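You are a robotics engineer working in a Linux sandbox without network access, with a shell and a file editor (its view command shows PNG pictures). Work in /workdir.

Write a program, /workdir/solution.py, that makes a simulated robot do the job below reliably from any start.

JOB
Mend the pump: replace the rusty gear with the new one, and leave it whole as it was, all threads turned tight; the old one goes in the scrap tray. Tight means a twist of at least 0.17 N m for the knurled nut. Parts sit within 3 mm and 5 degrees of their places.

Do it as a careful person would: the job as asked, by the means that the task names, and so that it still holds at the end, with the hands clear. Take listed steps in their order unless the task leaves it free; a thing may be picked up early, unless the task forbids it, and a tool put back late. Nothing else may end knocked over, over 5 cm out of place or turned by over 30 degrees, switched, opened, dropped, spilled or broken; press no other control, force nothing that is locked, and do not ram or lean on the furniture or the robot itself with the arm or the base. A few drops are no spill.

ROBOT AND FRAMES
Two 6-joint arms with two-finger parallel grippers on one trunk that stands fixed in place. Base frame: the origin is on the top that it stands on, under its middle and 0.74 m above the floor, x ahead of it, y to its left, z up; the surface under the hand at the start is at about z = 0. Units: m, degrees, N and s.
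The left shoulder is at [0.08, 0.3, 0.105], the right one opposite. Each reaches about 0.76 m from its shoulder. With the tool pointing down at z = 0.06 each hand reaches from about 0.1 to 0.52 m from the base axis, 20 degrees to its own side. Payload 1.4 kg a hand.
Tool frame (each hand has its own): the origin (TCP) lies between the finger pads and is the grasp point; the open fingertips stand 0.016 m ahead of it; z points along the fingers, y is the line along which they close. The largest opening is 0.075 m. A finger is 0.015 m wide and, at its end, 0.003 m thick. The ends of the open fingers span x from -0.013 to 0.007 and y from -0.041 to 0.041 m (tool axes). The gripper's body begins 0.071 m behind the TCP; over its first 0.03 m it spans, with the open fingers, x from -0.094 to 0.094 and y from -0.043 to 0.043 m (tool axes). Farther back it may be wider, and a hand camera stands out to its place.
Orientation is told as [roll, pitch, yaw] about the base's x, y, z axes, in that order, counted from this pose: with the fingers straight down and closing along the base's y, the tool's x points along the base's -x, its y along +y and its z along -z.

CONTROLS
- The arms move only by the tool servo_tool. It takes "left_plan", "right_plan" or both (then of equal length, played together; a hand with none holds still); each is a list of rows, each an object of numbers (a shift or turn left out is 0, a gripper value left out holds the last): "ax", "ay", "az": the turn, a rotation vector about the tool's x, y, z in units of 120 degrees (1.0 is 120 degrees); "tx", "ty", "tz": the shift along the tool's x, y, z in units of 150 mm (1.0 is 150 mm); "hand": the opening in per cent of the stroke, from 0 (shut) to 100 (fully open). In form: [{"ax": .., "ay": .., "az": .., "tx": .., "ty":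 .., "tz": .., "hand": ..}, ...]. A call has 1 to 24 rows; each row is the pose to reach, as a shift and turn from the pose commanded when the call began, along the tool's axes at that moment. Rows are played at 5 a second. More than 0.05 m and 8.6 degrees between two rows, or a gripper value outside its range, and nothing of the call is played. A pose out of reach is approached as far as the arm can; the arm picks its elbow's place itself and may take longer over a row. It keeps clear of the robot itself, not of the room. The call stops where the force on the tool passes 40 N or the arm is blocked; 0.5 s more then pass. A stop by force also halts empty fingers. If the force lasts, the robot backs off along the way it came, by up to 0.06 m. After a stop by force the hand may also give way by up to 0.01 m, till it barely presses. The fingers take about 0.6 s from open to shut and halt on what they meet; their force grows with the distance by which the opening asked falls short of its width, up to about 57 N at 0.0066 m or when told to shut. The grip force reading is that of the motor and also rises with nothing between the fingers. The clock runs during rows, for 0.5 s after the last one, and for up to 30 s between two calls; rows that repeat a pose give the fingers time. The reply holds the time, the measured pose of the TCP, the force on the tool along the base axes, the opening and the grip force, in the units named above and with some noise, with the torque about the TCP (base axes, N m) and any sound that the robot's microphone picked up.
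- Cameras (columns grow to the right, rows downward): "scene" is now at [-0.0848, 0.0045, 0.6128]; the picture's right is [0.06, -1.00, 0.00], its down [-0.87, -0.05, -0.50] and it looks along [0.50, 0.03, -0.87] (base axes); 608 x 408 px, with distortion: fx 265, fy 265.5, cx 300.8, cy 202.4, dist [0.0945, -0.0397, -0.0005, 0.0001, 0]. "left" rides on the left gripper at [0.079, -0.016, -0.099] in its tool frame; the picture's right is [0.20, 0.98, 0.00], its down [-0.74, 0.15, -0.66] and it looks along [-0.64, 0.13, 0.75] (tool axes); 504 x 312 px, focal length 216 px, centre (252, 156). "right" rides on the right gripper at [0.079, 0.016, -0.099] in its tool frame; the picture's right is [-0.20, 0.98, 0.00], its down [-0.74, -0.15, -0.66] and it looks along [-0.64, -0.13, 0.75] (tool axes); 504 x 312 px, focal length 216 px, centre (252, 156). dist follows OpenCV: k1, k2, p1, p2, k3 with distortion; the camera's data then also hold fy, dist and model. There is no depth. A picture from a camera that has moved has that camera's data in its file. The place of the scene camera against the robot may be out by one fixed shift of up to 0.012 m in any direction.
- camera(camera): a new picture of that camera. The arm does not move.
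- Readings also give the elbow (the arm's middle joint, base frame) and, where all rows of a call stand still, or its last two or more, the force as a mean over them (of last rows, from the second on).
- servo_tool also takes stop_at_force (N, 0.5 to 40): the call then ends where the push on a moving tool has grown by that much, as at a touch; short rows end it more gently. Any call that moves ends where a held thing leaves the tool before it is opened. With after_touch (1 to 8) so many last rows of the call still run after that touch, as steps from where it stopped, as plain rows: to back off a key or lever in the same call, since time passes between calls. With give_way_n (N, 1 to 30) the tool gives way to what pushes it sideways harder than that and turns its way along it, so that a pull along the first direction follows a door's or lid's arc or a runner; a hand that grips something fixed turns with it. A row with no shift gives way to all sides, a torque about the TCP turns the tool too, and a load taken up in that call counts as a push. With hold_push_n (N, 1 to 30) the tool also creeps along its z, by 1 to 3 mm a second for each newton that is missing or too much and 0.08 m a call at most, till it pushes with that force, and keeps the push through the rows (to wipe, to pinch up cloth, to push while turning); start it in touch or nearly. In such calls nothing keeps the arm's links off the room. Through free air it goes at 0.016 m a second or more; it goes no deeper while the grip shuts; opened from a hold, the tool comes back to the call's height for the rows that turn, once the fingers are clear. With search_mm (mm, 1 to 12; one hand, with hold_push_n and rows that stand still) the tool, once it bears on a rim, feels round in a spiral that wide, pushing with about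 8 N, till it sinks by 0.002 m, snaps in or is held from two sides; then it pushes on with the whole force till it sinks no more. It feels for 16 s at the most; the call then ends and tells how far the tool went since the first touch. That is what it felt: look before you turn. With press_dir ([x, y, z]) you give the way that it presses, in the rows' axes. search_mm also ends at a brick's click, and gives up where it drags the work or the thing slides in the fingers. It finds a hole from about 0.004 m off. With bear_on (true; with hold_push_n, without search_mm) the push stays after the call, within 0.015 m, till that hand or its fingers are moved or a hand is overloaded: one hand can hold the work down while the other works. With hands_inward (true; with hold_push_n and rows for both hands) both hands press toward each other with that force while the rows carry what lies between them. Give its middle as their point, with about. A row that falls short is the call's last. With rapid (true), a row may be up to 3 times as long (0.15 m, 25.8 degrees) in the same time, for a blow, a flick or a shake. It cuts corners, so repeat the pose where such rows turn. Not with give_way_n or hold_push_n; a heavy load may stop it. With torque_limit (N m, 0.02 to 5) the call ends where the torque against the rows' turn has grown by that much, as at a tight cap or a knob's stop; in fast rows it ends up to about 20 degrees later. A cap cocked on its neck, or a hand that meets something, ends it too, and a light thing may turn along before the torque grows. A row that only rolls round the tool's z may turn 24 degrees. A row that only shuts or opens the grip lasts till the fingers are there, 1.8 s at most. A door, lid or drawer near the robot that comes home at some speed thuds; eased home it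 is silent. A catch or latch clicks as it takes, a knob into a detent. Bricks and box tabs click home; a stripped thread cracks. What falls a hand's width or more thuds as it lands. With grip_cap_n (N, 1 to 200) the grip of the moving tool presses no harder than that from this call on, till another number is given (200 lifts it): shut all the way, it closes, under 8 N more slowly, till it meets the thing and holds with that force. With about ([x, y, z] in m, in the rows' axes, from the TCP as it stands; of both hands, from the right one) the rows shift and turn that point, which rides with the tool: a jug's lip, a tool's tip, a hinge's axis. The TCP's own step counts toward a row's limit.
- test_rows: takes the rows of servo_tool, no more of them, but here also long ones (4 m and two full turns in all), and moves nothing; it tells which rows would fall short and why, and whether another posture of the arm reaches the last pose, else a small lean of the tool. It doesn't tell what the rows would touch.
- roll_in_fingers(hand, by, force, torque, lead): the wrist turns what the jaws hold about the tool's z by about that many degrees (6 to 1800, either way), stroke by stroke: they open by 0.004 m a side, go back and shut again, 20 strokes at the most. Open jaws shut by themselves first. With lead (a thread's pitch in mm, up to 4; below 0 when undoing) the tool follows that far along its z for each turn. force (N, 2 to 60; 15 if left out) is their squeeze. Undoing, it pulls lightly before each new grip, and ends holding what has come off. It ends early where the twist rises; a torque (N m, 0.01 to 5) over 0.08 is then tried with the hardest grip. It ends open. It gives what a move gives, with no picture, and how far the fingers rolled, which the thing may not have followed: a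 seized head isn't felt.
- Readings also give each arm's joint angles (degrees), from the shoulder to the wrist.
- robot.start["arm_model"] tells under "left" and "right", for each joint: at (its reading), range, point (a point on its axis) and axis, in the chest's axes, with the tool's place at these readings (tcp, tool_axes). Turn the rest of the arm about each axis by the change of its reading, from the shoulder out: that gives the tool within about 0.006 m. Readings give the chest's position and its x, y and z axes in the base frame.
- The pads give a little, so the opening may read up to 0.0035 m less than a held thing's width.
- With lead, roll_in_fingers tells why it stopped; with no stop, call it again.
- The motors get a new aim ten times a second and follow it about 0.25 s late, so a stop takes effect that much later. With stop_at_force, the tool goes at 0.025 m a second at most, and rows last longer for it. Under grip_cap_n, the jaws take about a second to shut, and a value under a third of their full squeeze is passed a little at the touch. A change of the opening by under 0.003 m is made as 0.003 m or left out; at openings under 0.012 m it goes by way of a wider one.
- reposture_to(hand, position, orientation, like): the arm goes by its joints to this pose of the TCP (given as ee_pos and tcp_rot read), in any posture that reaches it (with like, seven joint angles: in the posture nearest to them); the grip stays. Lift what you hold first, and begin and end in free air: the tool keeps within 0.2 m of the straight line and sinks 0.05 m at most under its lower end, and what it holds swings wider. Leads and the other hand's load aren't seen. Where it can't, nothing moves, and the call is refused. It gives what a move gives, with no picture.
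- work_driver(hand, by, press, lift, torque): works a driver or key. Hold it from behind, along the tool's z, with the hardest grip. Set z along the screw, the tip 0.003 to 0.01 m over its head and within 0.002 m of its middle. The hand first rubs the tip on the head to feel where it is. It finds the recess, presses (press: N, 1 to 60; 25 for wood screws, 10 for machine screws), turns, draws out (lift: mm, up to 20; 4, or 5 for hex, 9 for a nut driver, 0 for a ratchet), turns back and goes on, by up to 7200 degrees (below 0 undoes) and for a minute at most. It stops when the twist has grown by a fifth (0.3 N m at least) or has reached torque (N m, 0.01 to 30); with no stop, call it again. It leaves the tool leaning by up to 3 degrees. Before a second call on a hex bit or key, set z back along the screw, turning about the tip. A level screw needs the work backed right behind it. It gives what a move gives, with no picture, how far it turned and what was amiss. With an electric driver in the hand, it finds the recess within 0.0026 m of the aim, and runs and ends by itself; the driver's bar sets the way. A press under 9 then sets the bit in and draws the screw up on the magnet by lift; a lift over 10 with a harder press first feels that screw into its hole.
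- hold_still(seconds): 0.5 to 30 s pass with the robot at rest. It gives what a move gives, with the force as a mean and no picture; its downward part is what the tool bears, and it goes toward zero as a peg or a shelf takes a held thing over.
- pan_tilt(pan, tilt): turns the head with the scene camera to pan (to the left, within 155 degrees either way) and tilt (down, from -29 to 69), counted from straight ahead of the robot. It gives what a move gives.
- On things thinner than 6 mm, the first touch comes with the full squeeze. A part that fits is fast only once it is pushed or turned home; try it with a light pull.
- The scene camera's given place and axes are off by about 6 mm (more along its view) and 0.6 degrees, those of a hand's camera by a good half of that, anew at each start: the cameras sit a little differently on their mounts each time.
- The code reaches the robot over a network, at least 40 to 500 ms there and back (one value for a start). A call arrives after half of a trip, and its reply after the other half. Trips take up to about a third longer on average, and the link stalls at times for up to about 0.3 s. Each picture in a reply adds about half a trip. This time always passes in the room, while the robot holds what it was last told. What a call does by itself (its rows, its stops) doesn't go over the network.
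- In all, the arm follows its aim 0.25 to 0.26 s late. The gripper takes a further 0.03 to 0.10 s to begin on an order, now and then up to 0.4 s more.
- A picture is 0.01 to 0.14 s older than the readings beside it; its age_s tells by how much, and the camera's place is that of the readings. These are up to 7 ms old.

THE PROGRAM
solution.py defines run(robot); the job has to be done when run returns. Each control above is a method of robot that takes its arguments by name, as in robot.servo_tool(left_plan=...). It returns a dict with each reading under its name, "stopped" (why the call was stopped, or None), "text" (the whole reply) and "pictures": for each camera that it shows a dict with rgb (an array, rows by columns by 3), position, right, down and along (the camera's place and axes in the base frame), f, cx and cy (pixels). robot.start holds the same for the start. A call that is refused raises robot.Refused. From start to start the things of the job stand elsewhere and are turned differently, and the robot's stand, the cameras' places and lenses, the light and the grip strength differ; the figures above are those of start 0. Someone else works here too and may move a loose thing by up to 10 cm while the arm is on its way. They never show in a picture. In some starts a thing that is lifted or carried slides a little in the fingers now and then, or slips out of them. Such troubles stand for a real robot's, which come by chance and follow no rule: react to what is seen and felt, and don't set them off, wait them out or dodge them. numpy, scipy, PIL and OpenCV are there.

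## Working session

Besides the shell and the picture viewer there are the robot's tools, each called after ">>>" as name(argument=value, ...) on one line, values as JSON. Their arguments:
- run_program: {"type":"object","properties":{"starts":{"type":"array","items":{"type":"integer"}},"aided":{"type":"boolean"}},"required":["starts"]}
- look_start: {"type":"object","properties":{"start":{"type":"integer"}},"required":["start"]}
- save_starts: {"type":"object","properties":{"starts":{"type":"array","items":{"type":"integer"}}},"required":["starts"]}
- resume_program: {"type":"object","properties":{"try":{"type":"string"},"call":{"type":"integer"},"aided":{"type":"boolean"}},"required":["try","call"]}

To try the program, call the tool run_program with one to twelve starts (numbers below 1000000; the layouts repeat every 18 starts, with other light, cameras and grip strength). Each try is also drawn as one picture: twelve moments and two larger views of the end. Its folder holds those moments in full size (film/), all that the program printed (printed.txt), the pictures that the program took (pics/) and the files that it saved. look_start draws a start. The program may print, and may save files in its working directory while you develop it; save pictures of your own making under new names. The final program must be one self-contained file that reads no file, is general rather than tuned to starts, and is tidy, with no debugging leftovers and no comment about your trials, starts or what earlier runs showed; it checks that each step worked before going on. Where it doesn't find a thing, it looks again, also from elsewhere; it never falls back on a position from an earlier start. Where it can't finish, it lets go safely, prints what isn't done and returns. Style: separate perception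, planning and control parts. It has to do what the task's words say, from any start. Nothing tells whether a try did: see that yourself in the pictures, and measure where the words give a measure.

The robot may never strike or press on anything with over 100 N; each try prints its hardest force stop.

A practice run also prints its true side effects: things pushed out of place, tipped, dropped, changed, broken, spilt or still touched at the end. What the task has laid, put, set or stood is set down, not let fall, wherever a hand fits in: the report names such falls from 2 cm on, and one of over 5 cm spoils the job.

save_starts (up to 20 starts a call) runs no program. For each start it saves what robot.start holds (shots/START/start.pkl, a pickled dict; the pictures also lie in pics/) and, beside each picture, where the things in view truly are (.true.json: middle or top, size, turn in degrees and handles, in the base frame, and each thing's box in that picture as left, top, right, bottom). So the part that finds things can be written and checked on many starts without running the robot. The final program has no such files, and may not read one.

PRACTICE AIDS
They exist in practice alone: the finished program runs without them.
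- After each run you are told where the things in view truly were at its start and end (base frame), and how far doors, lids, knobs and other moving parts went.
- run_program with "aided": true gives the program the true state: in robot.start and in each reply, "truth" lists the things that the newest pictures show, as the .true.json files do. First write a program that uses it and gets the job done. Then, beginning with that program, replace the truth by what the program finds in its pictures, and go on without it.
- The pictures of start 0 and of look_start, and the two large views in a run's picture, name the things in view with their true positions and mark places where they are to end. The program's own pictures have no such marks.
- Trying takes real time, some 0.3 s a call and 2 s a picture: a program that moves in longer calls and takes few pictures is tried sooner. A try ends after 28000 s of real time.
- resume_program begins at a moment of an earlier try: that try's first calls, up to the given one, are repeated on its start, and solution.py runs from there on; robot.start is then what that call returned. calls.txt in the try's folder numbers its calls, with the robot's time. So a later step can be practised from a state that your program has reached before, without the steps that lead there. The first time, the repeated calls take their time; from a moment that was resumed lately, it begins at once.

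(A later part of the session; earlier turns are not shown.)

```bash
cd /workdir && cat src/e_arm.py src/f_hand.py src/g_plan.py
```

```text
# ======================================================================================
# Planning: the arm's kinematics, and how its true pose differs from its readings
# ======================================================================================

JOINTS = [0, 1, 3, 4, 5, 6]


class Chain:
    def __init__(self, start, side):
        model, chest = start['arm_model'][side], np.array(start['chest position'])
        self.zero = np.array(model['at'])[JOINTS] * DEG
        self.limits = np.array(model['range'])[JOINTS] * DEG
        self.points = np.array(model['point'])[JOINTS] + chest
        self.axes = unit(np.array(model['axis'])[JOINTS])
        self.tool = pose(model['tcp'] + chest, Rotation.from_matrix(np.array(model['tool_axes']).T).as_matrix())
        self.foot = self.points[0, :2]

    def solve(self, angles):
        """The tool's pose and the Jacobian at these joint angles."""
        T, points, axes = np.eye(4), np.empty((6, 3)), np.empty((6, 3))
        for k in range(6):
            points[k], axes[k] = apply(T, self.points[k]), T[:3, :3] @ self.axes[k]
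            rotation = turn(self.axes[k] * (angles[k] - self.zero[k]))
            T = T @ pose(self.points[k] - rotation @ self.points[k], rotation)
        T = T @ self.tool
        return T, np.vstack([np.cross(axes, T[:3, 3] - points).T, axes.T])

    def forward(self, angles):
        return self.solve(angles)[0]

    def inverse(self, T, near):
        """Joint angles for a pose, or None where it is out of reach."""
        angles = np.array(near, float)
        for _ in range(30):
            now, jacobian = self.solve(angles)
            error = gap(now, T)
            if np.abs(error).max() < 2e-6:
                return angles
            step = np.linalg.solve(jacobian.T @ jacobian + 1e-7 * np.eye(6), jacobian.T @ error)
            angles += step * min(1, 0.35 / np.abs(step).max())
        return None

    def bearing(self, point):
        x, y = np.asarray(point)[:2] - self.foot
        return np.arctan2(y, x)

    def usual(self, T):
        """Rough joint angles for a pose with the tool more or less down."""
        bearing = self.bearing(T[:3, 3])
        angles = self.zero.copy()
        angles[0] += (bearing - self.bearing(self.tool[:3, 3])) * np.sign(self.axes[0, 2])
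        angles[5] += wrap(heading(T) - heading(self.tool) - bearing) * np.sign(self.axes[5, 2])
        return angles

    def leaned(self, T, angle, about=None):
        """The pose with the fingers swung away from the shoulder."""
        about = T[:3, 3] if about is None else about
        bearing = self.bearing(about)
        swing = pose(about, turn(angle * np.array([np.sin(bearing), -np.cos(bearing), 0])))
        return swing @ pose(-about) @ T

    def room(self, angles):
        """How far the nearest joint is from the end of its range."""
        return -np.inf if angles is None else min((angles - self.limits[:, 0]).min(), (self.limits[:, 1] - angles).min())


class Calibration:
    """Joint offsets, the first joint's backlash and the camera's mount, from sightings of things that stand still."""
    NOISE = np.r_[[0.7 * MM] * 3, [0.2 * DEG] * 3]
    DOUBT = np.r_[[2.2 * DEG] * 6, 0.1 * DEG, [0.25 * MM] * 3, [0.35 * DEG] * 3]
    USUAL = np.r_[np.zeros(6), 0.17 * DEG, np.zeros(6)]

    def __init__(self, chain, mount):
        self.chain, self.rough_mount = chain, mount
        self.values = self.USUAL.copy()
        self.sightings, self.marks = [], {}

    def offsets(self, slack, values=None):
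        values = self.values if values is None else values
        return values[:6] + np.r_[slack * values[6], np.zeros(5)]

    def mount(self, values=None):
        values = self.values if values is None else values
        return twist_pose(values[7:13]) @ self.rough_mount

    def add(self, name, rough, doubt, angles, slack, seen):
        """Takes in that a thing, standing level on the bench near `rough`, was `seen` at this pose in the camera."""
        self.marks.setdefault(name, (rough, np.asarray(doubt)))
        self.sightings.append((name, angles, slack, seen))
        names = list(self.marks)
        doubt = np.concatenate([self.DOUBT] + [self.marks[n][1] for n in names])
        usual = np.r_[self.USUAL, np.zeros(3 * len(names))]

        def place(values, name):
            x, y, yaw = values[13 + 3 * names.index(name):][:3]
            return moved(self.marks[name][0], (x, y, 0), (0, 0, yaw))

        def misfit(values):
            rows = [gap(place(values, n), self.chain.forward(a + self.offsets(s, values)) @ self.mount(values) @ T)
                    / self.NOISE for n, a, s, T in self.sightings]
            return np.concatenate(rows + [(values - usual) / doubt])

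        values = np.r_[self.values, np.zeros(3 * len(names))]
        for _ in range(3):
            now = misfit(values)
            slopes = np.array([(misfit(values + step) - now) / 1e-6 for step in np.eye(len(values)) * 1e-6]).T
            values = values - np.linalg.lstsq(slopes, now, rcond=None)[0]
        self.values = values[:13]
        return place(values, name)


class Friction:
    """How far each joint trails its aim: a sag that drifts with posture and load, and a friction either way."""

    def __init__(self):
        self.state = np.array([[0, -0.2, 0, 0.05, 0, 0], [0.3, 0.75, 0.72, 0.6, 0.42, 0.38]]).T * DEG
        self.spread = np.tile(np.diag([0.2 * DEG, 0.15 * DEG]) ** 2, (6, 1, 1))

    def lag(self, way):
        return self.state[:, 0] + way * self.state[:, 1]

    def learn(self, way, lag):
        for k in np.flatnonzero(way):
            spread, row = self.spread[k] + np.diag([0.07 * DEG, 0.015 * DEG]) ** 2, np.array([1, way[k]])
            gain = spread @ row / (row @ spread @ row + (0.16 * DEG) ** 2)
            self.state[k] += gain * np.clip(lag[k] - row @ self.state[k], -0.5 * DEG, 0.5 * DEG)
            self.spread[k] = spread - np.outer(gain, row @ spread)


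# ======================================================================================
# Control: one hand
# ======================================================================================

class Trouble(Exception):
    """A step that did not work."""


STROKE = 75 * MM


class Hand:
    """Moves in true poses: it allows for the readings' errors and for the joints' friction."""

    def __init__(self, robot, side):
        self.robot, self.side = robot, side
        self.chain, self.friction = Chain(robot.start, side), Friction()
        self.angles, self.slack = None, 0.0
        self.take(robot.start)
        self.aim, self.aim_known = self.angles.copy(), True
        view = View(robot.start['pictures'][side])
        self.wood = view.wood
        self.calibration = Calibration(self.chain, find_mount(view, read_pose(robot.start, side), self.opening))

    # ---- readings

    def take(self, reply):
        self.reply = reply
        rough = np.array(reply[self.side + '_joint angles'])[JOINTS] * DEG
        now, jacobian = self.chain.solve(rough)
        scale = 1 / np.r_[[0.04 * MM] * 3, [0.04 * DEG] * 9]
        misfit = np.r_[gap(now, read_pose(reply, self.side)), np.zeros(6)]
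        angles = rough + np.linalg.lstsq(np.vstack([jacobian, np.eye(6)]) * scale[:, None], misfit * scale, rcond=None)[0]
        if self.angles is not None:
            self.slack = float(np.clip(self.slack - (angles[0] - self.angles[0]) / (0.17 * DEG), -1, 1))
        self.angles = angles
        self.opening = reply[self.side + '_opening']
        self.force = np.array(reply[self.side + '_force'])
        self.moment = np.array(reply[self.side + '_moment'])

    @property
    def pose(self):
        return self.chain.forward(self.angles + self.calibration.offsets(self.slack))

    @property
    def shape(self):
        return gripper_shape(round(self.opening * 2000) / 2000)

    def look(self):
        view = View(self.robot.camera(camera=self.side)['pictures'][self.side], self.wood)
        mount = self.calibration.mount()
        view.tool, view.place = inv(mount), self.pose @ mount
        view.blockers = [(self.shape, view.tool)]
        return view

    # ---- reach

    def motor_angles(self, T, near=None):
        offsets = self.calibration.offsets(0)
        angles = self.chain.inverse(T, self.chain.usual(T) if near is None else near + offsets)
        return None if angles is None else angles - offsets

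    def pose_at(self, angles):
        return self.chain.forward(angles + self.calibration.offsets(0))

    def reaches(self, T, margin=1.5 * DEG):
        return self.chain.room(self.motor_angles(T)) > margin

    def eased(self, T, about=None, margin=1.2 * DEG):
        """Joint angles for the pose, the tool leaning outward as far as the reach demands; None where that won't do."""
        angles = None
        for lean in np.arange(0, 56, 1.5) * DEG:
            angles = self.motor_angles(self.chain.leaned(T, lean, about), angles)
            if self.chain.room(angles) > margin:
                return angles
        return None

    def clears_body(self, T):
        """Near the arm's own foot or the mast, asks the robot whether it would go to this pose."""
        if norm(T[:2, 3] - self.chain.foot) > 0.2 and norm(T[:2, 3]) > 0.17:
            return True
        reply = self.robot.test_rows(**{self.side + '_plan': [self.row(self.motor_angles(T))]})
        return "robot's body" not in reply['text']

    # ---- motion

    def row(self, aim):
        step = inv(self.chain.forward(self.aim)) @ self.chain.forward(aim)
        values = np.r_[step[:3, 3] / 0.15, turn_vector(step[:3, :3]) / (120 * DEG)]
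        return dict(zip(('tx', 'ty', 'tz', 'ax', 'ay', 'az'), map(float, values)))

    def send(self, aims, openings=None, **options):
        """Plays rows that aim the motors at these joint angles; `openings` maps a row's number to the fingers'
        opening from there on. True if all rows were played."""
        limits = np.array([0.045, 8 * DEG]) * (3 if options.get('rapid') else 1)
        rows, last = [], self.aim
        for number, aim in enumerate(aims):
            step = gap(self.chain.forward(last), self.chain.forward(aim))
            count = int(max(np.array([norm(step[:3]), norm(step[3:])]) / limits)) + 1
            rows += [(last + (aim - last) * (k + 1) / count, (openings or {}).get(number)) for k in range(count)]
            last = aim
        for first in range(0, len(rows), 24):
            plan = []
            for aim, opening in rows[first:first + 24]:
                plan.append(self.row(aim))
                if opening is not None:
                    plan[-1]['hand'] = float(np.clip(100 * opening / STROKE, 0, 100))
            self.take(self.robot.servo_tool(**{self.side + '_plan': plan}, **options))
            if self.reply['stopped'] or 'out of reach' in self.reply['text']:
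                log('STOP', brief(self.reply))  #dev
                self.aim, self.aim_known = self.angles.copy(), False
                return False
            self.aim = np.array(aim)
        return True

    def find_aim(self):
        """After a stop it is not known where the motors aim; in free air this sets it anew."""
        if not self.aim_known:
            T = self.chain.forward(self.angles)
            turned = Rotation.from_matrix(T[:3, :3] @ TOOL_DOWN).as_euler('xyz', degrees=True)
            aim = self.angles.copy()
            try:
                self.take(self.robot.reposture_to(hand=self.side, position=T[:3, 3].tolist(), orientation=turned.tolist(),
                                                  like=list(self.reply[self.side + '_joint angles'])))
                self.aim, self.aim_known = aim, not self.reply['stopped']
            except self.robot.Refused:
                pass

    def lead(self, path, free):
        """Aims that run ahead of a path of joint angles by what the friction holds back, and each joint's last run."""
        aims, aim, at, run = [], self.aim.copy(), self.angles.copy(), np.zeros(6)
        backlash = self.calibration.values[6]
        link = at[0] + self.slack * backlash
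        for angles in path:
            angles = angles.copy()
            if abs(angles[0] - link) > 0.03 * DEG:
                angles[0], link = angles[0] + np.sign(angles[0] - link) * backlash, angles[0]
            else:
                angles[0] = at[0]
            step = np.where(np.abs(angles - at) > 0.03 * DEG, angles - at, 0)
            way = np.sign(step)
            lag = self.friction.lag(way)
            if free and norm(path[-1] - self.angles) < 3 * DEG:
                lag = lag + way * np.clip(way * (aim - at - lag), 0, 0.25 * DEG)
            aim = np.where(way, angles + lag, aim)
            run = np.where(way * run < 0, 0, run) + step
            at = at + step
            aims.append(np.clip(aim, self.chain.limits[:, 0] + 0.1 * DEG, self.chain.limits[:, 1] - 0.1 * DEG))
        return aims, run

    def follow(self, path, openings=None, free=True, **options):
        """Moves through these joint angles, in free air or in touch with something. False if it was stopped."""
        aims, run = self.lead(path + path[-1:], free)
        whole = self.send(aims, openings, **options)
        if whole and free and self.aim_known:
            self.friction.learn(np.sign(run) * (np.abs(run) > 0.4 * DEG), self.aim - self.angles)
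        return whole

    def line(self, start, target, speed, ease=False):
        """Joint angles, row by row, along a straight line (speed in m a second)."""
        change, path = gap(start, target), []
        count = int(np.ceil(5 * max(norm(change[:3]) / speed, norm(change[3:]) / (35 * DEG), 0.01)))
        for share in np.arange(1, count + 1) / count:
            T = moved(start, change[:3] * share, change[3:] * share)
            path.append(self.eased(T) if ease else self.motor_angles(T, path[-1] if path else None))
            if self.chain.room(path[-1]) < -3 * DEG:
                raise Trouble('a pose is out of reach')
        return path

    def go(self, target, speed=0.05, free=True, ease=False, opening=None):
        return self.follow(self.line(self.pose, target, speed, ease), None if opening is None else {0: opening}, free)

    def settle(self, target, within=0.5 * MM, tries=4, point=(0, 0, 0)):
        """Creeps up to a pose until this point of the tool is so near its place, seen from above."""
        for _ in range(tries):
            error = gap(self.pose @ pose(point), target @ pose(point))
            if norm(error[:3] * (1, 1, 0.3)) < within and norm(error[3:]) < 0.5 * DEG:
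                break
            self.go(target, 0.04)
        log('   settled', mmdeg(gap(self.pose @ pose(point), target @ pose(point))), _)  #dev

    def relax(self):
        """Stops pushing, and stays where it is."""
        self.send([self.angles + self.friction.lag(0)] * 2)

    def grip(self, opening, force=200):
        self.send([self.aim] * 2, {0: opening}, grip_cap_n=force)


# ======================================================================================
# Planning: routes, grips and free spots
# ======================================================================================

def clearance(movers, bodies, limit):
    """About how near the moving (shape, pose) pairs come to the standing ones, `limit` at most."""
    for shape, T in movers:
        for other, place in bodies:
            between = inv(place) @ T
            limit = other.distance(apply(between, shape.skin), limit)
            limit = shape.distance(apply(inv(between), other.skin), limit)
    return limit


def lowest(movers):
    return min(apply(T, shape.corners)[:, 2].min() for shape, T in movers)


def distance_to(thing, points):
    """From points (x, y) to the thing's footprint."""
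    local = (np.asarray(points) - thing.place[:2, 3]) @ spin(yaw_of(thing.place))[:2, :2]
    low, high = thing.shape.bounds
    return np.linalg.norm(np.maximum(0, np.maximum(low[:2] - local, local - high[:2])), axis=-1)


class Planner:
    MARGIN = 11 * MM        # kept from everything on the way
    CRUISE = 42 * MM        # the hand and its load stay this far above the bench, over what may have been moved there

    def __init__(self, hand, bench):
        self.hand, self.bench = hand, bench

    def route(self, target, load, opening):
        """Joint angles, row by row, that lead up, across and down to the target."""
        hand, here = self.hand, self.hand.pose
        carried = [(gripper_shape(round(max(opening, hand.opening), 3)), np.eye(4))] + load
        bodies = self.bench.bodies()
        floor = self.CRUISE if norm((target - here)[:2, 3]) > 25 * MM else 0
        pace = np.array([0.03, 7 * DEG]) if load else np.array([0.045, 16 * DEG])

        def is_clear(angles):
            movers = [(shape, hand.pose_at(angles) @ T) for shape, T in carried]
            return lowest(movers) > floor and clearance(movers, bodies, self.MARGIN) >= self.MARGIN

        for height in np.arange(0.03, 0.21, 0.008):
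            tops = [moved(T, UP * max(0, height - T[2, 3])) for T in (here, target)]
            first, last = (hand.eased(T) for T in tops)
            if first is None or last is None or not is_clear(first) or not is_clear(last):
                continue
            change = gap(*tops)
            count = int(max(norm(change[:3]) / pace[0], np.abs(last - first).max() / pace[1], norm(change[3:]) / pace[1])) + 1
            shares = (1 - np.cos(np.linspace(0, np.pi, int(1.3 * count) + 2))) / 4 + np.linspace(0, 0.5, int(1.3 * count) + 2)
            across = [first + (last - first) * share for share in shares]
            if all(is_clear(first + (last - first) * share) for share in np.linspace(0, 1, 2 * count + 3)[1:-1]):
                up = hand.line(here, tops[0], 0.07, True) if tops[0][2, 3] > here[2, 3] + 1 * MM else []
                down = hand.line(tops[1], target, 0.07, True) if tops[1][2, 3] > target[2, 3] + 1 * MM else []
                return up + across + across[-1:] * bool(down) + down
        raise Trouble('there is no clear way for the hand')

    def is_free(self, tool, opening, without, margin):
        """Whether the gripper fits in at this pose."""
        movers = [(gripper_shape(round(opening, 3)), tool)]
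        return lowest(movers) > -6 * MM and clearance(movers, self.bench.bodies(without), margin) >= margin

    def viewpoint(self, point, distance=0.11):
        """A pose from which the hand's camera sees the bench round this point; None if there is none."""
        hand = self.hand
        for farther in (0, 0.03, 0.06):
            for turned in (0, -45, 45, -90, 90):
                tool = pointing_down(point, hand.chain.bearing(point) + turned * DEG) @ pose([0.02, 0, -distance - farther])
                angles = hand.eased(tool, np.asarray(point), 3 * DEG)
                if angles is not None and self.is_free(hand.pose_at(angles), STROKE, None, self.MARGIN + 3 * MM):
                    return hand.pose_at(angles)
        return None

    # ---- at the pump

    def mounted_grip(self, part):
        """The tool pose in the pump's frame that takes a mounted part."""
        pump = self.bench.pump.place
        for turned in (0, 180, 30, -30, 150, -150, 60, -60) if part.is_round else (0, 180):
            grip = pointing_down(apply(part.seat, part.grip), part.approach + turned * DEG)
            if (self.hand.reaches(pump @ grip, 4 * DEG) and self.is_free(pump @ grip, part.snug, part, 1 * MM)
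                    and self.hand.reaches(backed(pump @ grip, part.mouth - part.seat[2, 3] + 4 * MM))):
                return grip
        raise Trouble(f'the {part.name} is out of reach')

    def seatings(self, part, hold, approach=None):
        """The poses in the pump's frame in which the part, held so, can be put in; the handiest first."""
        hand, pump = self.hand, self.bench.pump.place
        options = []
        for k in range(round(360 * DEG / part.key)):
            seat = part.seat @ spin(k * part.key)
            tool = seat @ inv(hold)
            options.append((abs(wrap(heading(tool) - (part.approach if approach is None else approach))), seat, pump @ tool))
        for _, seat, tool in sorted(options, key=lambda option: option[0]):
            if (hand.reaches(tool, 4 * DEG) and hand.reaches(moved(tool, UP * (part.mouth - seat[2, 3] + 5 * MM)))
                    and self.is_free(moved(tool, UP * 1.5 * MM), part.snug, part, 1.5 * MM)):
                yield seat

    def stroke(self, centre, low, high):
        """The widest range of headings, half a turn at most, through which the tool can turn about a stud."""
        hand = self.hand
        yaws = hand.chain.bearing(centre[:3, 3]) - yaw_of(centre) + np.arange(-110, 111, 10) * DEG
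        good = [all(hand.reaches(centre @ pointing_down(UP * z, yaw)) for z in (low, high)) for yaw in yaws]
        for span in range(18, 3, -1):
            firsts = [k for k in range(len(yaws) - span) if all(good[k:k + span + 1])]
            if firsts:
                first = firsts[len(firsts) // 2]
                return yaws[first], yaws[first + span]
        raise Trouble('the hand cannot turn at the nut')

    # ---- on the bench

    def grips(self, part):
        """Tool poses in the part's frame at which the hand can take it where it is; the handiest first."""
        hand, place = self.hand, part.place
        bearing = hand.chain.bearing(place[:3, 3]) - yaw_of(place)
        yaws = np.arange(0, 360, 15) * DEG if part.is_round else np.array([-90, 90]) * DEG
        wanted = part.approach if part.key > 100 * DEG else bearing
        yaws = sorted(yaws, key=lambda yaw: abs(wrap(yaw - wanted)))
        for margin in (6 * MM, 2 * MM):
            for pitch in np.array([0, -12, -24, -36]) * DEG:
                for yaw in yaws:
                    grip = pointing_down(part.grip, yaw, pitch)
                    grip = moved(grip, UP * (0.006 * np.sin(-pitch) - 0.016 * (1 - np.cos(pitch))))
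                    if place[2, 3] < 8 * MM:
                        grip = moved(grip, UP * max(0, 16.3 * MM - part.grip[2]))
                    tool = place @ grip
                    if (hand.reaches(tool, 3 * DEG) and hand.reaches(backed(tool, part.height + 8 * MM))
                            and self.is_free(tool, part.opening, part, margin if part.is_round else 1 * MM)
                            and hand.clears_body(tool)):
                        yield grip

    def free_spots(self, part):
        """Points (x, y) on the bench with room for the part and the fingers; the nearest to the pump first."""
        bench = self.bench
        points = GRID[::4, ::4].reshape(-1, 2)
        room = np.min([distance_to(thing, points) for thing in (bench.pump, *bench.loose_things(part))], 0)
        reach = np.linalg.norm(points - self.hand.chain.foot, axis=1)
        good = (room > part.radius + 24 * MM) & (reach > 0.2) & (reach < 0.39) & (points[:, 0] > 0.13 + part.radius)
        cost = np.linalg.norm(points - bench.pump.place[:2, 3], axis=1) + 0.5 * points[:, 0]
        return points[good][np.argsort(cost[good])]

    def can_set_down(self, part, hold, place):
        tool = place @ inv(hold)
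        return (self.hand.reaches(tool, 4 * DEG) and self.hand.reaches(moved(tool, UP * 0.025))
                and self.is_free(moved(tool, UP * 1 * MM), part.opening, part, 3 * MM))

    def parking(self, part, hold):
        """Where to put the part for the time being, turned as nearly as may be as it sits in the pump."""
        bench, places = self.bench, []
        if not part.is_round and bench.rest.place is not None:
            slots = [bench.rest.place @ pose([x, 0, bench.rest.height]) for x in (-0.04, 0.04)]
            others = [p for p in bench.loose_things(part) if isinstance(p, Part)]
            slots = [T for T in slots if all(distance_to(p, T[:2, 3]) > 0.04 for p in others)]
            places += [T @ spin(yaw) for T in sorted(slots, key=lambda T: T[0, 3]) for yaw in (0, np.pi)]
        pump_yaw = yaw_of(bench.pump.place)
        places += [pose([x, y, 0]) @ spin(pump_yaw + yaw * DEG) for x, y in self.free_spots(part)[:40:2]
                   for yaw in (0, 45, -45, 90, -90, 135, -135, 180)]
        for place in places:
            if self.can_set_down(part, hold, place):
                return place
        raise Trouble(f'there is no room to put the {part.name} down')

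    def into_tray(self, part, hold):
        """The tool pose that sets the part on the tray's floor, leaning as little as the reach allows."""
        hand, tray = self.hand, self.bench.tray
        points = [apply(tray.place, [x, y, 0.004]) for x in (-0.03, 0, 0.03) for y in (-0.015, 0, 0.015)]
        points.sort(key=lambda point: norm(point[:2] - hand.chain.foot))
        for lean in np.arange(0, 61, 4) * DEG:
            for point in points[:5]:
                for turned in (60, 90, 30, 0, -30, -60):
                    tool = hand.chain.leaned(pointing_down(point, hand.chain.bearing(point) + turned * DEG), lean)
                    load = tool @ hold
                    tool = moved(tool, np.r_[(point - apply(load, part.middle))[:2], point[2] - lowest([(part.shape, load)])])
                    if (hand.reaches(tool, 3 * DEG) and hand.reaches(moved(tool, UP * 0.045))
                            and self.is_free(tool, part.opening, part, 8 * MM)):
                        return tool
        raise Trouble('the scrap tray is out of reach')
```

```bash
cd /workdir && cat src/h_skills.py
```

```text
# ======================================================================================
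# Control: the skills of the job
# ======================================================================================

class Slipped(Trouble):
    """The held part has left the fingers."""


GOOD_FIT = 0.33         # the least score at which a shape counts as seen
HOVER = 21 * MM         # from a grip back to where the fingertips are clear of the part
PITCH = 1.25 * MM       # of the studs' thread
THREAD = 8 * MM         # a nut's way from its seat to the end of the thread
TIGHT = 0.45            # N m; the job asks for 0.17, and the reading is off by up to 0.1


class Mechanic:
    def __init__(self, robot):
        self.robot, self.bench = robot, Bench()
        self.hand = self.planner = self.idle = None
        self.pump_mean = None           # the pump's pose over all sightings; bench.pump.place is that of the latest
        self.held = None                # the part in the hand
        self.hold = self.grasp = None   # its pose in the tool frame: as last seen, and as it was taken

    # ---- getting to know the bench

    def head_views(self, first=None):
        """Pictures of the head's camera, from one direction after the other."""
        if first is not None:
            yield View(first)
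        for pan, tilt in ((0, 58), (28, 55), (-28, 55)):
            self.robot.pan_tilt(pan=pan, tilt=tilt)
            yield View(self.robot.camera(camera='scene')['pictures']['scene'])

    def survey(self):
        """Finds the pump and what stands round it, and picks the hand to work with."""
        bench = self.bench
        bench.robot = [(robot_shape(self.robot.start, ('left', 'right')), np.eye(4))]
        for view in self.head_views(self.robot.start['pictures']['scene']):
            if bench.leaflet.place is None:
                bench.leaflet.place = find_leaflet(view)
            for thing in (bench.pump, bench.tray, bench.rest):
                found = discover(view, thing, bench.bodies(), count=3) if thing.place is None else []
                if found and found[0][1] > GOOD_FIT:
                    thing.place = level(found[0][0], 0.0)
                    log('survey', thing.name, found[0][1], thing.place[:2, 3] / MM, yaw_of(thing.place) / DEG)  #dev
            if all(thing.place is not None for thing in (bench.pump, bench.tray, bench.rest)):
                break
        if bench.pump.place is None:
            raise Trouble('the pump is not to be seen')
        self.gear_hints = list(hints(view, bench.new_gear, bench.bodies(), 5))
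        sides = ('left', 'right') if bench.pump.place[1, 3] > 0 else ('right', 'left')
        self.hand, self.idle = (Hand(self.robot, side) for side in sides)
        self.planner = Planner(self.hand, bench)
        y = FOOT_Y[self.idle.side]
        self.idle.go(pointing_down([0.25, 1.45 * y, 0.125], np.sign(y) * 35 * DEG), 0.15, ease=True)
        bench.robot = [(robot_shape(self.idle.reply, sides[1:]), np.eye(4))]

    def calibrate(self):
        """Looks at the pump from several sides to learn where the hand and its camera truly are."""
        hand, pump = self.hand, self.bench.pump
        rough, sightings = pump.place, 0
        bearing = hand.chain.bearing(rough[:3, 3])
        for back, height, turned in ((0.02, 0.14, 20), (0.02, 0.13, -60), (0, 0.122, 85), (0.09, 0.11, 0), (0, 0.122, -15),
                                     (0.04, 0.13, 50), (0.04, 0.13, -40)):
            tool = pointing_down(pump.place[:3, 3] + UP * height, bearing + turned * DEG) @ pose([back, 0, 0])
            self.travel(tool, STROKE)
            view, shape = hand.look(), self.bench.pump_shape()
            T, score = fit_afresh(view, shape, pump.place)
            if not sightings:
                other, better = fit_afresh(view, shape, pump.place @ spin(np.pi))
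                if better > score:
                    T, score, rough = other, better, rough @ spin(np.pi)
            log('calibrate', score, mmdeg(gap(pump.place, view.place @ T)))  #dev
            if score > 0.45:
                pump.place = hand.calibration.add('pump', rough, (0.01, 0.01, 2 * DEG), hand.angles, hand.slack, T)
                sightings += 1
                log('   cal', hand.calibration.values[:7] / DEG, pump.place[:2, 3] / MM, yaw_of(pump.place) / DEG)  #dev
            if sightings == 5:
                break
        if sightings < 3:
            raise Trouble("the hand's camera does not make out the pump")
        self.pump_mean = pump.place

    # ---- looking

    def look(self):
        """A picture of the hand's camera; it also tells how the held part sits in the fingers."""
        view = self.hand.look()
        if self.held:
            hold, score = fit_in_hand(view, self.held, self.grasp)
            if score > GOOD_FIT:
                self.hold = hold
                if np.abs(gap(self.grasp, hold) / np.r_[[2 * MM] * 3, [3 * DEG] * 3]).max() > 1:
                    self.grasp = hold
            view.blockers.append((self.held.shape, view.tool @ self.hold))
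            check_held(self, view)  #dev
        return view

    def sight_pump(self):
        view, shape = self.look(), self.bench.pump_shape()
        T, score = view.fit(shape, inv(view.place) @ self.pump_mean, view.tool, np.r_[[1.5 * MM] * 3, [0.4 * DEG] * 3])
        if score < 0.42:
            T, score = max((T, score), fit_afresh(view, shape, self.pump_mean), key=lambda fit: fit[1])
        log('   pump', score, mmdeg(gap(self.pump_mean, view.place @ T)))  #dev
        if score < GOOD_FIT:
            raise Trouble('the pump is not where it was')
        self.bench.pump.place = view.place @ T
        return view

    def rise(self, part, highest=16 * MM):
        """How far above its seat a part sits in the pump and its tilt; None if it is not there."""
        view, bench = self.sight_pump(), self.bench
        rise, tilt, score = rise_on_pump(view, part, bench.pump.place, part.seat,
                                         [(bench.pump_shape(part), bench.pump.place)], highest)
        log('   rise', part.name, rise / MM, tilt / DEG, score, truth_of(self, part))  #dev
        return (rise, tilt) if score > GOOD_FIT else None

    def spot(self, thing, view=None):
        """Looks for a loose thing in one picture, first where it was. True if it is there."""
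        view, bodies = view or self.look(), self.bench.bodies(thing)
        place, score = None, 0.0
        if thing.place is not None:
            turns = (0,) if not thing.period else (-0.33, 0, 0.33) if thing.period < 90 * DEG else (0,)
            guesses = [thing.place @ spin(share * thing.period) for share in turns]
            place, score = locate(view, thing, guesses, bodies, 18 * MM)
        if score < thing.good_fit + 0.05:
            bodies = [body for body in bodies if body[0] is not self.bench.rest.shape]
            place, score = max([(place, score)] + discover(view, thing, bodies), key=lambda fit: fit[1])
        log('   spot', thing.name, score, None if place is None else np.r_[place[:3, 3] / MM, yaw_of(place) / DEG],  #dev
            None if place is None or thing.place is None else mmdeg(gap(thing.place, place)), truth_of(self, thing))  #dev
        if score > thing.good_fit:
            thing.place = level(place)
        return score > thing.good_fit

    def seek(self, thing, leads=()):
        """Finds a loose thing: where it was, where it may be, and then all over the bench."""
        for point in self.search_points(thing, leads):
            viewpoint = self.planner.viewpoint(np.r_[point, 0])
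            if viewpoint is not None:
                self.travel(viewpoint, None if self.held else STROKE)
                if self.spot(thing):
                    return
        thing.place = None
        raise Trouble(f'the {thing.name} is not to be found')

    def search_points(self, thing, leads):
        last = [] if thing.place is None else [thing.place[:2, 3]]
        yield from [*last, *leads]
        robot = (robot_shape(self.hand.reply, ('left', 'right')), np.eye(4))
        view = next(self.head_views())
        yield from hints(view, thing, self.bench.bodies(thing) + [robot], 3)
        centre = (last or leads or [self.bench.pump.place[:2, 3]])[0]
        points = GRID[35:-40:35, 45:-20:40].reshape(-1, 2)
        yield from points[np.argsort(np.linalg.norm(points - centre, axis=1))]

    # ---- moving, taking and setting down

    def check_hold(self):
        if self.held and self.hand.opening < 0.55 * self.held.width:
            log('SLIPPED', self.held.name, self.hand.opening, brief(self.hand.reply))  #dev
            raise Slipped(f'the {self.held.name} slipped from the fingers')

    def move(self, target, speed=0.05, free=True, ease=False):
        whole = self.hand.go(target, speed, free, ease)
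        self.check_hold()
        return whole

    def travel(self, target, opening=None):
        """Goes over everything to a pose in free air."""
        hand, load = self.hand, [(self.held.shape, self.hold)] if self.held else []
        path = self.planner.route(target, load, hand.opening if opening is None else opening)
        whole = hand.follow(path, None if opening is None else {min(2, len(path) - 1): opening}, rapid=not load)
        self.check_hold()
        if not whole:
            self.move(moved(hand.pose, UP * 0.02), ease=True)
            hand.find_aim()
            raise Trouble('the hand was stopped on its way')
        hand.find_aim()
        log('travelled', len(path), 'rows', mmdeg(gap(hand.pose, target)))  #dev

    def close_on(self, part, place):
        """Shuts the fingers on a part that stands at this pose."""
        hand = self.hand
        hand.grip(0)
        log('closed on', part.name, hand.opening / MM, hand.reply[hand.side + '_finger_force'])  #dev
        if not part.fits(hand.opening):
            hand.grip(part.snug if part.mounted else part.opening)
            self.move(backed(hand.pose, HOVER), ease=True)
            raise Trouble(f'the fingers missed the {part.name}')
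        hold = inv(hand.pose) @ place
        hold[1, 3] -= apply(hold, part.grip)[1]
        self.held, self.hold, self.grasp = part, hold, hold

    def let_go(self, back=HOVER):
        """Opens the fingers and draws them back. Returns where the part was left."""
        hand, part = self.hand, self.held
        hand.relax()
        place = hand.pose @ self.hold
        self.held = None
        hand.grip(part.snug if part.mounted else part.opening)
        self.move(backed(hand.pose, back), ease=True)
        return place

    def pick_up(self, part, for_pump):
        """Takes a loose part from where it stands; for the pump, in a grip that it can be put in with."""
        hand, planner = self.hand, self.planner
        for _ in range(4):
            grips = planner.grips(part)
            first = next(grips, None)
            if first is None:
                raise Trouble(f'the hand cannot get at the {part.name}')
            suited = (grip for grip in itertools.chain([first], grips) if self.suits_pump(part, inv(grip)))
            grip = next(suited, first) if for_pump else first
            tool = part.place @ grip
            self.travel(backed(tool, HOVER + 0.025), part.opening)
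            if not self.spot(part):
                self.seek(part)
            elif norm((part.place @ pose(part.grip) - tool @ inv(grip) @ pose(part.grip))[:3, 3]) < 15 * MM and (
                    part.is_round or norm(gap(tool, part.place @ grip)[3:]) < 10 * DEG):
                break
        else:
            raise Trouble(f'the {part.name} does not stay put')

        def target():
            return pose(apply(part.place, grip[:3, 3]), tool[:3, :3]) if part.is_round else part.place @ grip

        self.move(backed(target(), HOVER - 3 * MM))
        if not self.spot(part) or norm((target() - tool)[:3, 3]) > 20 * MM:
            raise Trouble(f'the {part.name} has moved')
        hand.settle(backed(target(), HOVER - 6 * MM), 1.2 * MM, 2)
        self.move(target(), 0.03, free=False)
        log('at grip', mmdeg(gap(hand.pose, target())))  #dev
        self.close_on(part, part.place)
        part.place = None
        self.move(moved(hand.pose, UP * 0.012), 0.03, ease=True)

    def suits_pump(self, part, hold):
        return tilt_of(TOOL_DOWN @ hold[:3, :3]) < 5 * DEG and next(self.planner.seatings(part, hold), None) is not None

    def fetch(self, part):
        """Ends with the part in the hand, held so that it can be put into the pump."""
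        for _ in range(4):
            if self.held is not part:
                if part.place is None:
                    self.seek(part)
                self.pick_up(part, for_pump=True)
            self.look()
            if self.suits_pump(part, self.hold):
                return
            self.park(part)
        raise Trouble(f'no grip of the {part.name} suits the pump')

    def lower(self, tool, beyond=14 * MM):
        """Goes down to a pose, and so far beyond it, until something bears the load. Returns the height over the pose."""
        hand = self.hand
        height = (hand.pose - tool)[2, 3]
        while height > -beyond:
            height = max(height - 14 * MM, -3.5 * MM) if height > 0 else height - 4 * MM
            self.move(moved(tool, UP * height), 0.025, free=False)
            if (hand.pose - tool)[2, 3] > height + 3 * MM:
                break
        log('lowered', mmdeg(gap(tool, hand.pose)), hand.force, height / MM)  #dev
        return (hand.pose - tool)[2, 3]

    def park(self, part):
        """Sets the held part down on the rest or on the bench."""
        bench = self.bench
        for _ in range(4):
            place = self.planner.parking(part, self.hold)
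            self.travel(moved(place @ inv(self.hold), UP * 0.03))
            view = self.look()
            if place[2, 3] > 0:
                before = bench.rest.place
                if not self.spot(bench.rest, view):
                    bench.rest.place = None
                    continue
                if norm((bench.rest.place - before)[:3, 3]) > 25 * MM:
                    continue
                place = self.planner.parking(part, self.hold)
            if self.lower(place @ inv(self.hold)) < 8 * MM:
                tips = lowest([(self.hand.shape, self.hand.pose)])
                left = self.let_go(HOVER + 5 * MM)
                part.place = level(left, left[2, 3] if place[2, 3] > 0 else min(tips, left[2, 3]))
                self.spot(part)
                return
            self.move(moved(self.hand.pose, UP * 0.025), ease=True)
            view = self.look()
            for other in bench.loose_things(part)[1:]:
                self.spot(other, view)
        raise Trouble(f'the {part.name} cannot be set down')

    def scrap(self, part):
        """Sets the held part down in the tray."""
        tray = self.bench.tray
        self.seek(tray)
        for _ in range(3):
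            before, tool = tray.place, self.planner.into_tray(part, self.hold)
            self.travel(moved(tool, UP * 0.045))
            if not self.spot(tray):
                self.seek(tray)
            elif norm((tray.place - before)[:3, 3]) < 12 * MM:
                break
        self.lower(moved(tool, (tray.place - before)[:3, 3]), 20 * MM)
        part.place = self.let_go(HOVER + 15 * MM)

    # ---- at the pump

    def reach_into_pump(self, grip, opening):
        """Brings the open fingers to a pose that is given in the pump's frame."""
        pump = self.bench.pump
        self.travel(backed(pump.place @ grip, HOVER + 6 * MM), opening)
        self.sight_pump()
        self.move(backed(pump.place @ grip, HOVER - 4 * MM), ease=True)
        self.move(pump.place @ grip, 0.03)
        self.hand.settle(pump.place @ grip, 1.0 * MM, 2)

    def height_in_pump(self):
        return (inv(self.bench.pump.place) @ self.hand.pose @ self.hold)[2, 3]

    def draw_out(self, part, pull):
        """Draws the held part straight up out of the pump; the motors aim up to `pull` beyond where it sticks."""
        hand, up = self.hand, self.bench.pump.place[:3, 2]
        start, first = hand.pose, self.height_in_pump()
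        lift = 0.0
        while self.height_in_pump() < part.mouth + 2 * MM:
            lift += 12 * MM if lift < 20 * MM or self.height_in_pump() - first > lift - 6 * MM else 7 * MM
            if lift - (self.height_in_pump() - first) > pull:
                self.move(start, free=False)
                self.let_go()
                raise Trouble(f'the {part.name} does not come out')
            self.move(moved(start, up * lift), 0.025, free=False, ease=True)
            log('drawn', lift / MM, (self.height_in_pump() - first) / MM, hand.force, brief(hand.reply))  #dev
        part.mounted, part.place = False, None

    def take_out(self, part):
        grip = self.planner.mounted_grip(part)
        self.reach_into_pump(grip, part.snug)
        self.close_on(part, self.bench.pump.place @ part.seat)
        self.draw_out(part, 65 * MM if part is self.bench.sprocket else 25 * MM)

    def put_in(self, part, seat, depth):
        """Threads the held part onto its pins, down to `depth` over its seat."""
        hand, pump = self.hand, self.bench.pump

        def tool(height, aside=(0, 0, 0)):
            return pump.place @ moved(seat, (*aside[:2], height - seat[2, 3]), UP * aside[2]) @ inv(self.hold)

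        height, bottom = part.mouth, seat[2, 3] + depth
        self.travel(tool(height + 16 * MM))
        self.sight_pump()
        for aside in np.array([(0, 0, 0)] * 3 + [(1, 0, 0.5), (-1, 0, -0.5), (0, 1, -0.5), (0, -1, 0.5), (0, 0, 0),
                                                 (0, 2, 0), (0, -2, 0), (2, 0, 0), (-2, 0, 0)]) * (MM, MM, DEG):
            self.move(tool(height + 5 * MM, aside), 0.03, ease=True)
            self.sight_pump()
            hand.settle(tool(height + 3 * MM, aside), point=self.hold[:3, 3])
            goal = height + 3 * MM
            while self.height_in_pump() < goal + 3 * MM and goal > bottom - 3 * MM:
                goal = max(goal - 9 * MM, bottom - 4 * MM)
                self.move(tool(goal, aside), 0.015, free=False)
                log('   down', goal / MM, mmdeg(gap(seat, inv(pump.place) @ hand.pose @ self.hold)), hand.force, brief(hand.reply))  #dev
            height = self.height_in_pump()
            if height < bottom + 2.2 * MM:
                return
            self.sight_pump()
            log('blocked', mmdeg(gap(seat, inv(pump.place) @ hand.pose @ self.hold)))  #dev
        self.draw_out(part, 25 * MM)
        raise Trouble(f'the {part.name} does not go in')

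    def confirm_seated(self, part):
        found = self.rise(part)
        if found is None or found[0] > 1.6 * MM or found[1] > 3 * DEG:
            raise Trouble(f'the {part.name} is not on its seat')

    def install(self, part):
        self.fetch(part)
        seat = next(self.planner.seatings(part, self.hold))
        self.put_in(part, seat, 0)
        part.seat, part.mounted = seat, True
        self.let_go()
        self.confirm_seated(part)

    def click_on(self, part):
        hand = self.hand
        self.fetch(part)
        seat = next(self.planner.seatings(part, self.hold))
        self.put_in(part, seat, 3 * MM)
        part.mounted = True
        home = self.bench.pump.place @ seat @ inv(self.hold)
        for push in np.arange(8, 60, 7) * MM:
            self.move(moved(home, -UP * push), 0.02, free=False)
            log('   push', push / MM, mmdeg(gap(home, hand.pose)), hand.force, brief(hand.reply))  #dev
            if 'snap' in hand.reply['text'] or hand.reply['stopped']:
                break
        self.move(home, free=False)
        self.move(moved(home, UP * 6 * MM), 0.02, free=False)
        log('   pull', mmdeg(gap(home, hand.pose)), hand.force, brief(hand.reply))  #dev
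        self.let_go()
        self.confirm_seated(part)

    # ---- the nuts

    def stud(self, nut):
        """The pose of the tool's place on a stud when its nut is down."""
        return self.bench.pump.place @ pose(apply(nut.seat, nut.grip))

    def about_stud(self, nut, marks, openings=None, **options):
        """Leads the tool through one (heading, rise) on a stud after the other; `openings` go by the marks' numbers.
        False if it was stopped."""
        hand, centre = self.hand, self.stud(nut)
        points, rows = [marks[0]], [0]
        for before, mark in zip(marks, marks[1:]):
            points += list(np.linspace(before, mark, int(abs(mark[0] - before[0]) / (22.6 * DEG)) + 2)[1:])
            rows.append(len(points) - 1)
        path = [hand.motor_angles(centre @ pointing_down(UP * rise + self.trim, yaw)) for yaw, rise in points]
        openings = {rows[number]: opening for number, opening in (openings or {}).items()}
        whole = hand.follow(path, openings, free=False, rapid=True, **options)
        log('   stroke', marks[-1][0] / DEG, marks[-1][1] / MM, 'at', (inv(centre) @ hand.pose)[:3, 3] / MM, 'o', hand.opening / MM,  #dev
            'F', hand.force, 'M', hand.moment, 'lag', (hand.aim - hand.angles)[5] / DEG, hand.reply['clock'], brief(hand.reply))  #dev
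        return whole

    def regrip(self, nut, rise, now, first):
        """Opens the fingers at the heading `now` and shuts them on the nut again at the heading `first`."""
        whole = self.about_stud(nut, [(now, rise)] * 3 + [(first, rise)] * 5, {1: nut.snug, 5: 0})
        if not whole or not nut.fits(self.hand.opening):
            raise Trouble(f'the fingers lost the {nut.name}')
        error = (inv(self.stud(nut)) @ self.hand.pose)[:3, 3] - UP * rise
        self.trim = np.clip(self.trim - 0.5 * error, -4 * MM, 4 * MM)

    def unscrew(self, nut):
        """Ends with the nut off its stud, in the hand."""
        hand, rise, self.trim = self.hand, 0.0, np.zeros(3)
        now, _ = self.planner.stroke(self.stud(nut), 0, 6 * MM)
        self.reach_into_pump(pointing_down(apply(nut.seat, nut.grip), now), nut.snug)
        for _ in range(30):
            first, last = self.planner.stroke(self.stud(nut), rise, rise + 2 * MM)
            self.regrip(nut, rise, now, first)
            now, rise = last, min(rise + PITCH * (last - first) / (360 * DEG), THREAD)
            pull = 14 * MM if rise > THREAD - 1 * MM else 0
            if not self.about_stud(nut, [(first, rise), (last - 45 * DEG, rise), (last, rise + pull), (last, rise + pull)]):
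                raise Trouble(f'the hand was stopped at the {nut.name}')
            if (inv(self.stud(nut)) @ hand.pose)[2, 3] > rise + 4.5 * MM:
                self.held = nut
                self.hold = self.grasp = inv(pointing_down(nut.grip, last))
                self.draw_out(nut, 20 * MM)
                return
        raise Trouble(f'the {nut.name} does not come off')

    def screw_on(self, nut):
        hand = self.hand
        self.fetch(nut)
        _, last = self.planner.stroke(self.stud(nut), 5 * MM, 9 * MM)
        self.put_in(nut, next(self.planner.seatings(nut, self.hold, last)), THREAD + 0.5 * MM)
        nut.mounted, self.held = True, None
        self.tighten(nut, self.height_in_pump() - nut.seat[2, 3], last)
        hand.relax()
        hand.grip(nut.snug)
        self.move(backed(hand.pose, HOVER), ease=True)
        self.confirm_seated(nut)

    def tighten(self, nut, top, now):
        """Runs the gripped nut down in swift strokes, and then in short steps until the twist is high enough."""
        hand, run, self.trim = self.hand, 0.0, np.zeros(3)
        for stroke in range(24):
            rise = top - min(run, THREAD)
            first, last = self.planner.stroke(self.stud(nut), rise, rise + 1 * MM)
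            if stroke:
                self.regrip(nut, rise, now, last)
                now = last
            while now > first + 1 * DEG:
                twist = hand.moment[2]
                step = 5 * DEG if twist > 0.6 * TIGHT else 20 * DEG if run > THREAD - 2 * MM else 180 * DEG
                step = min(step, now - first)
                guard = {'torque_limit': TIGHT} if step > 20 * DEG else {}
                if not self.about_stud(nut, [(now, rise - 2 * MM), (now - step, rise - 3 * MM)], **guard):
                    raise Trouble(f'the {nut.name} jams on its way down')
                now, run = now - step, run + PITCH * step / (360 * DEG)
                if hand.moment[2] > TIGHT:
                    return
        raise Trouble(f'the {nut.name} does not get tight')
```

```bash
cd /workdir && cat src/i_job.py dev/m.py dev/hooks.py dev/rec.py dev/build.sh dev/ld.py dev/data.py dev/show.py
```

```text
# ======================================================================================
# The job
# ======================================================================================

class Job:
    def __init__(self, robot):
        self.mechanic = Mechanic(robot)
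        self.bench = self.mechanic.bench

    def steps(self):
        mechanic, bench = self.mechanic, self.bench
        return [('survey the bench', mechanic.survey),
                ('find the pump with the hand', mechanic.calibrate),
                ('find the new gear', lambda: mechanic.seek(bench.new_gear, mechanic.gear_hints)),
                *[(f'take off the {part.name}', partial(self.take_off, part))
                  for part in (bench.sprocket, *bench.nuts, bench.cover, bench.plate)],
                ('scrap the rusty gear', self.scrap_old_gear),
                *[(f'put in the {part.name}', partial(mechanic.install, part))
                  for part in (bench.new_gear, bench.plate, bench.cover)],
                *[(f'screw on the {nut.name}', partial(mechanic.screw_on, nut)) for nut in bench.nuts],
                ('click on the sprocket', partial(mechanic.click_on, bench.sprocket)),
                ('move clear', self.move_clear)]

    def take_off(self, part):
        mechanic = self.mechanic
        (mechanic.unscrew if part in self.bench.nuts else mechanic.take_out)(part)
        mechanic.park(part)

    def scrap_old_gear(self):
        self.mechanic.take_out(self.bench.old_gear)
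        self.mechanic.scrap(self.bench.old_gear)

    def move_clear(self):
        hand = self.mechanic.hand
        self.mechanic.travel(hand.pose_at(hand.chain.zero), STROKE)
def main(robot):
    play_on(robot, Job(robot))
def _last_truth(robot):
    for e in reversed(robot.log):
        if e[0] == 'camera': return e[2].get('truth') or []
    return []
_NAMES = {'rusty gear': 'rusty gear', 'new gear': 'new gear', 'wear plate': 'wear plate', 'cover': 'cover', 'first nut': 'nut', 'second nut': 'nut', 'sprocket': 'sprocket', 'scrap tray': 'scrap tray', 'ribbed rest': 'rest'}
def truth_of(M, thing):
    return 'T:' + ' '.join(f"({t['centre'][0]*1e3:.0f},{t['centre'][1]*1e3:.0f},{t['foot_top_z'][0]*1e3:.0f} y{t['yaw']:.0f} t{t['tilt']})" for t in _last_truth(M.robot) if _NAMES.get(thing.name, '?') in t['name'] and 'centre' in t)
def check_held(M, view):
    T = inv(M.bench.pump.place) @ M.hand.pose @ M.hold
    log('   held at', T[:3, 3] / MM, tilt_of(T) / DEG, 'hold', M.hold[:3, 3] / MM, truth_of(M, M.held))
def play(robot, job, first=0, last=99):
    global _robot; _robot = robot
    for k, (name, step) in enumerate(job.steps()):
        if first <= k <= last:
            log('=====', k, name, 'clock', job.mechanic.hand.reply['clock'] if job.mechanic.hand else 0)
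            step()
            checkpoint(robot, str(k + 1), job)
def play_on(robot, job, first=0, last=99):
    """Nominal run with crude retries, to see what the troubles look like."""
    global _robot; _robot = robot; M = job.mechanic
    import traceback
    for k, (name, step) in enumerate(job.steps()):
        if first <= k <= last:
            log('=====', k, name, 'clock', M.hand.reply['clock'] if M.hand else 0)
            try: step()
            except Trouble as t:
                log('TROUBLE', t, traceback.format_exc()[-600:]); checkpoint(robot, 'trouble', job); print('TROUBLE at', k, name, t)
                if isinstance(t, Slipped):
                    part, M.held = M.held, None; at = (M.hand.pose @ M.hold)[:3, 3]; log('slip at', at / MM)
                    M.hand.look(); log(truth_of(M, part)); M.hand.find_aim()
                    M.travel(M.planner.viewpoint(np.r_[at[:2], 0]), STROKE); M.hand.look(); log(truth_of(M, part))
                    robot.camera(camera='scene'); log(truth_of(M, part))
                return
            checkpoint(robot, str(k + 1), job)

import pickle as _pickle, builtins as _b
_robot = None
_out = open('log.txt', 'w')
def log(*a):
    _b.print(_robot.n if _robot else '', *[np.round(x, 2) if isinstance(x, (np.ndarray, float, np.floating)) else x for x in a], file=_out); _out.flush()
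np.set_printoptions(suppress=True, linewidth=200)
class _Rec:
    def __init__(s, robot):
        s._r = robot; s.start = robot.start; s.Refused = robot.Refused; s.log = [('start', {}, robot.start)]; s.n = 0
    def __getattr__(s, name):
        f = getattr(s._r, name)
        def g(**kw):
            r = f(**kw); s.n += 1; s.log.append((name, kw, r)); return r
        return g
    def note(s, **kw): s.log.append(('note', kw, {}))
    def save(s): _pickle.dump(s.log, open('log.pkl', 'wb'))
def mmdeg(g): return np.r_[g[:3] / MM, g[3:] / DEG]
def brief(r):
    keep = [l for l in r['text'].split('\n') if not l.startswith(('left_', 'right_', 'chest', 'head', 'clock', 'left joints allow', 'right joints allow'))]
    return ' | '.join(keep) + (' STOPPED:' + str(r['stopped']) if r['stopped'] else '')
def run(robot):
    rec = _Rec(robot)
    try: main(rec)
    finally: rec.save()
class _P(_pickle.Pickler):
    def persistent_id(s, o):
        if isinstance(o, _Rec): return 'robot'
        if isinstance(o, type) and globals().get(o.__name__) is o and o.__module__ == __name__: return 'class ' + o.__name__
class _U(_pickle.Unpickler):
    def persistent_load(s, p): return s.robot if p == 'robot' else globals()[p[6:]]
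def checkpoint(robot, name, obj):
    log('CHECKPOINT', name, 'call', robot.n)
    with open(f'cp_{name}.pkl', 'wb') as f: _P(f).dump((robot.n, obj))
def restore(robot, run, name):
    u = _U(open(f'/workdir/runs/{run}/cp_{name}.pkl', 'rb')); u.robot = robot
    robot.n, obj = u.load(); robot.log += [('skipped', {}, {})] * robot.n
    return obj
def catch_up(robot, hands, run, upto):
    old = [e for e in _pickle.load(open(f'/workdir/runs/{run}/log.pkl', 'rb')) if e[0] != 'note']
    for name, kw, r in old[robot.n + 1:upto + 1]:
        robot.log.append((name, kw, r))
        for H in hands:
            if name == 'servo_tool' and H.side + '_plan' in kw:
                w = kw[H.side + '_plan'][-1]
                step = pose(np.array([w['tx'], w['ty'], w['tz']]) * .15, turn(np.array([w['ax'], w['ay'], w['az']]) * 120 * DEG))
                H.aim = H.chain.inverse(H.chain.forward(H.aim) @ step, np.array(r[H.side + '_joint angles'])[JOINTS] * DEG)
            if H.side + '_ee_pos' in r: H.take(r)
    robot.n = upto
#!/bin/bash
cd /workdir; cat src/*.py dev/rec.py dev/hooks.py "$@" > solution.py; python3 -c "import ast;ast.parse(open('solution.py').read())"
import os,sys,glob,pickle
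_cwd=os.getcwd(); os.chdir('/tmp')
__name__='__ld__'
exec(compile(open('/workdir/solution.py').read(),'solution','exec'))
os.chdir(_cwd)
_src=open('/workdir/dev/vis.py').read(); exec(_src[_src.index('def draw'):_src.index('def read_pose')])
def log(*a): print(*[np.round(x, 2) if isinstance(x, (np.ndarray, float, np.floating)) else x for x in a])
class _R:
    Refused=Exception
    def camera(s,camera): return s.next
def openrun(prefix,cp):
    run=os.path.basename(glob.glob(f'/workdir/runs/{prefix}*')[0]); R=_R(); R.log=[]
    job=restore(R,run,str(cp)); R.log=[e for e in pickle.load(open(f'/workdir/runs/{run}/log.pkl','rb')) if e[0]!='note']
    return job,R
def view_at(job,R,n):
    H=job.mechanic.hand
    for e in R.log[max(0,n-6):n]:
        if H.side+'_ee_pos' in e[2]: H.take(e[2])
    R.next=R.log[n][2]; return H.look()
exec(open('/workdir/dev/ld.py').read())
def pictures(run, cp=2):
    """Yields (call, job, view, truth) for the hand's pictures after the calibration."""
    job,R=openrun(run,cp); M=job.mechanic; H=M.hand; n0=R.n
    for n,(name,kw,r) in enumerate(R.log):
        if n<=n0: continue
        if H.side+'_ee_pos' in r: H.take(r)
        if name=='camera' and kw['camera']==H.side:
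            R.next=r; yield n,job,H.look(),[t for t in r.get('truth') or [] if 'centre' in t]
import sys,glob,os,cv2,numpy as np
run=sys.argv[1]; nums=[int(x) for x in sys.argv[2].split(',')]; s=float(sys.argv[3]); crop=[int(x) for x in sys.argv[4].split(',')]; cols=int(sys.argv[5]) if len(sys.argv)>5 else 3
import pickle
log=[e for e in pickle.load(open(glob.glob(f'/workdir/runs/{run}*/log.pkl')[0],'rb')) if e[0]!='note']
ims=[]
for n in nums:
    pics=log[n][2]['pictures']; cam=log[n][1].get('camera','scene'); im=pics[cam]['rgb']
    if cam!='scene': im=im[::-1,::-1]
    im=im[crop[1]:crop[3],crop[0]:crop[2]]
    im=cv2.resize(((im/255.)**.7*255).astype('u1'),None,fx=s,fy=s,interpolation=cv2.INTER_CUBIC)
    cv2.putText(im,str(n),(4,16),cv2.FONT_HERSHEY_SIMPLEX,.55,(255,255,0),1,cv2.LINE_AA);ims.append(im)
H=max(i.shape[0] for i in ims);W=max(i.shape[1] for i in ims);rows=-(-len(ims)//cols)
M=np.zeros((rows*H,cols*W,3),'u1')
for k,i in enumerate(ims): M[k//cols*H:k//cols*H+i.shape[0],k%cols*W:k%cols*W+i.shape[1]]=i
cv2.imwrite('/tmp/a.png',M[...,::-1])
```

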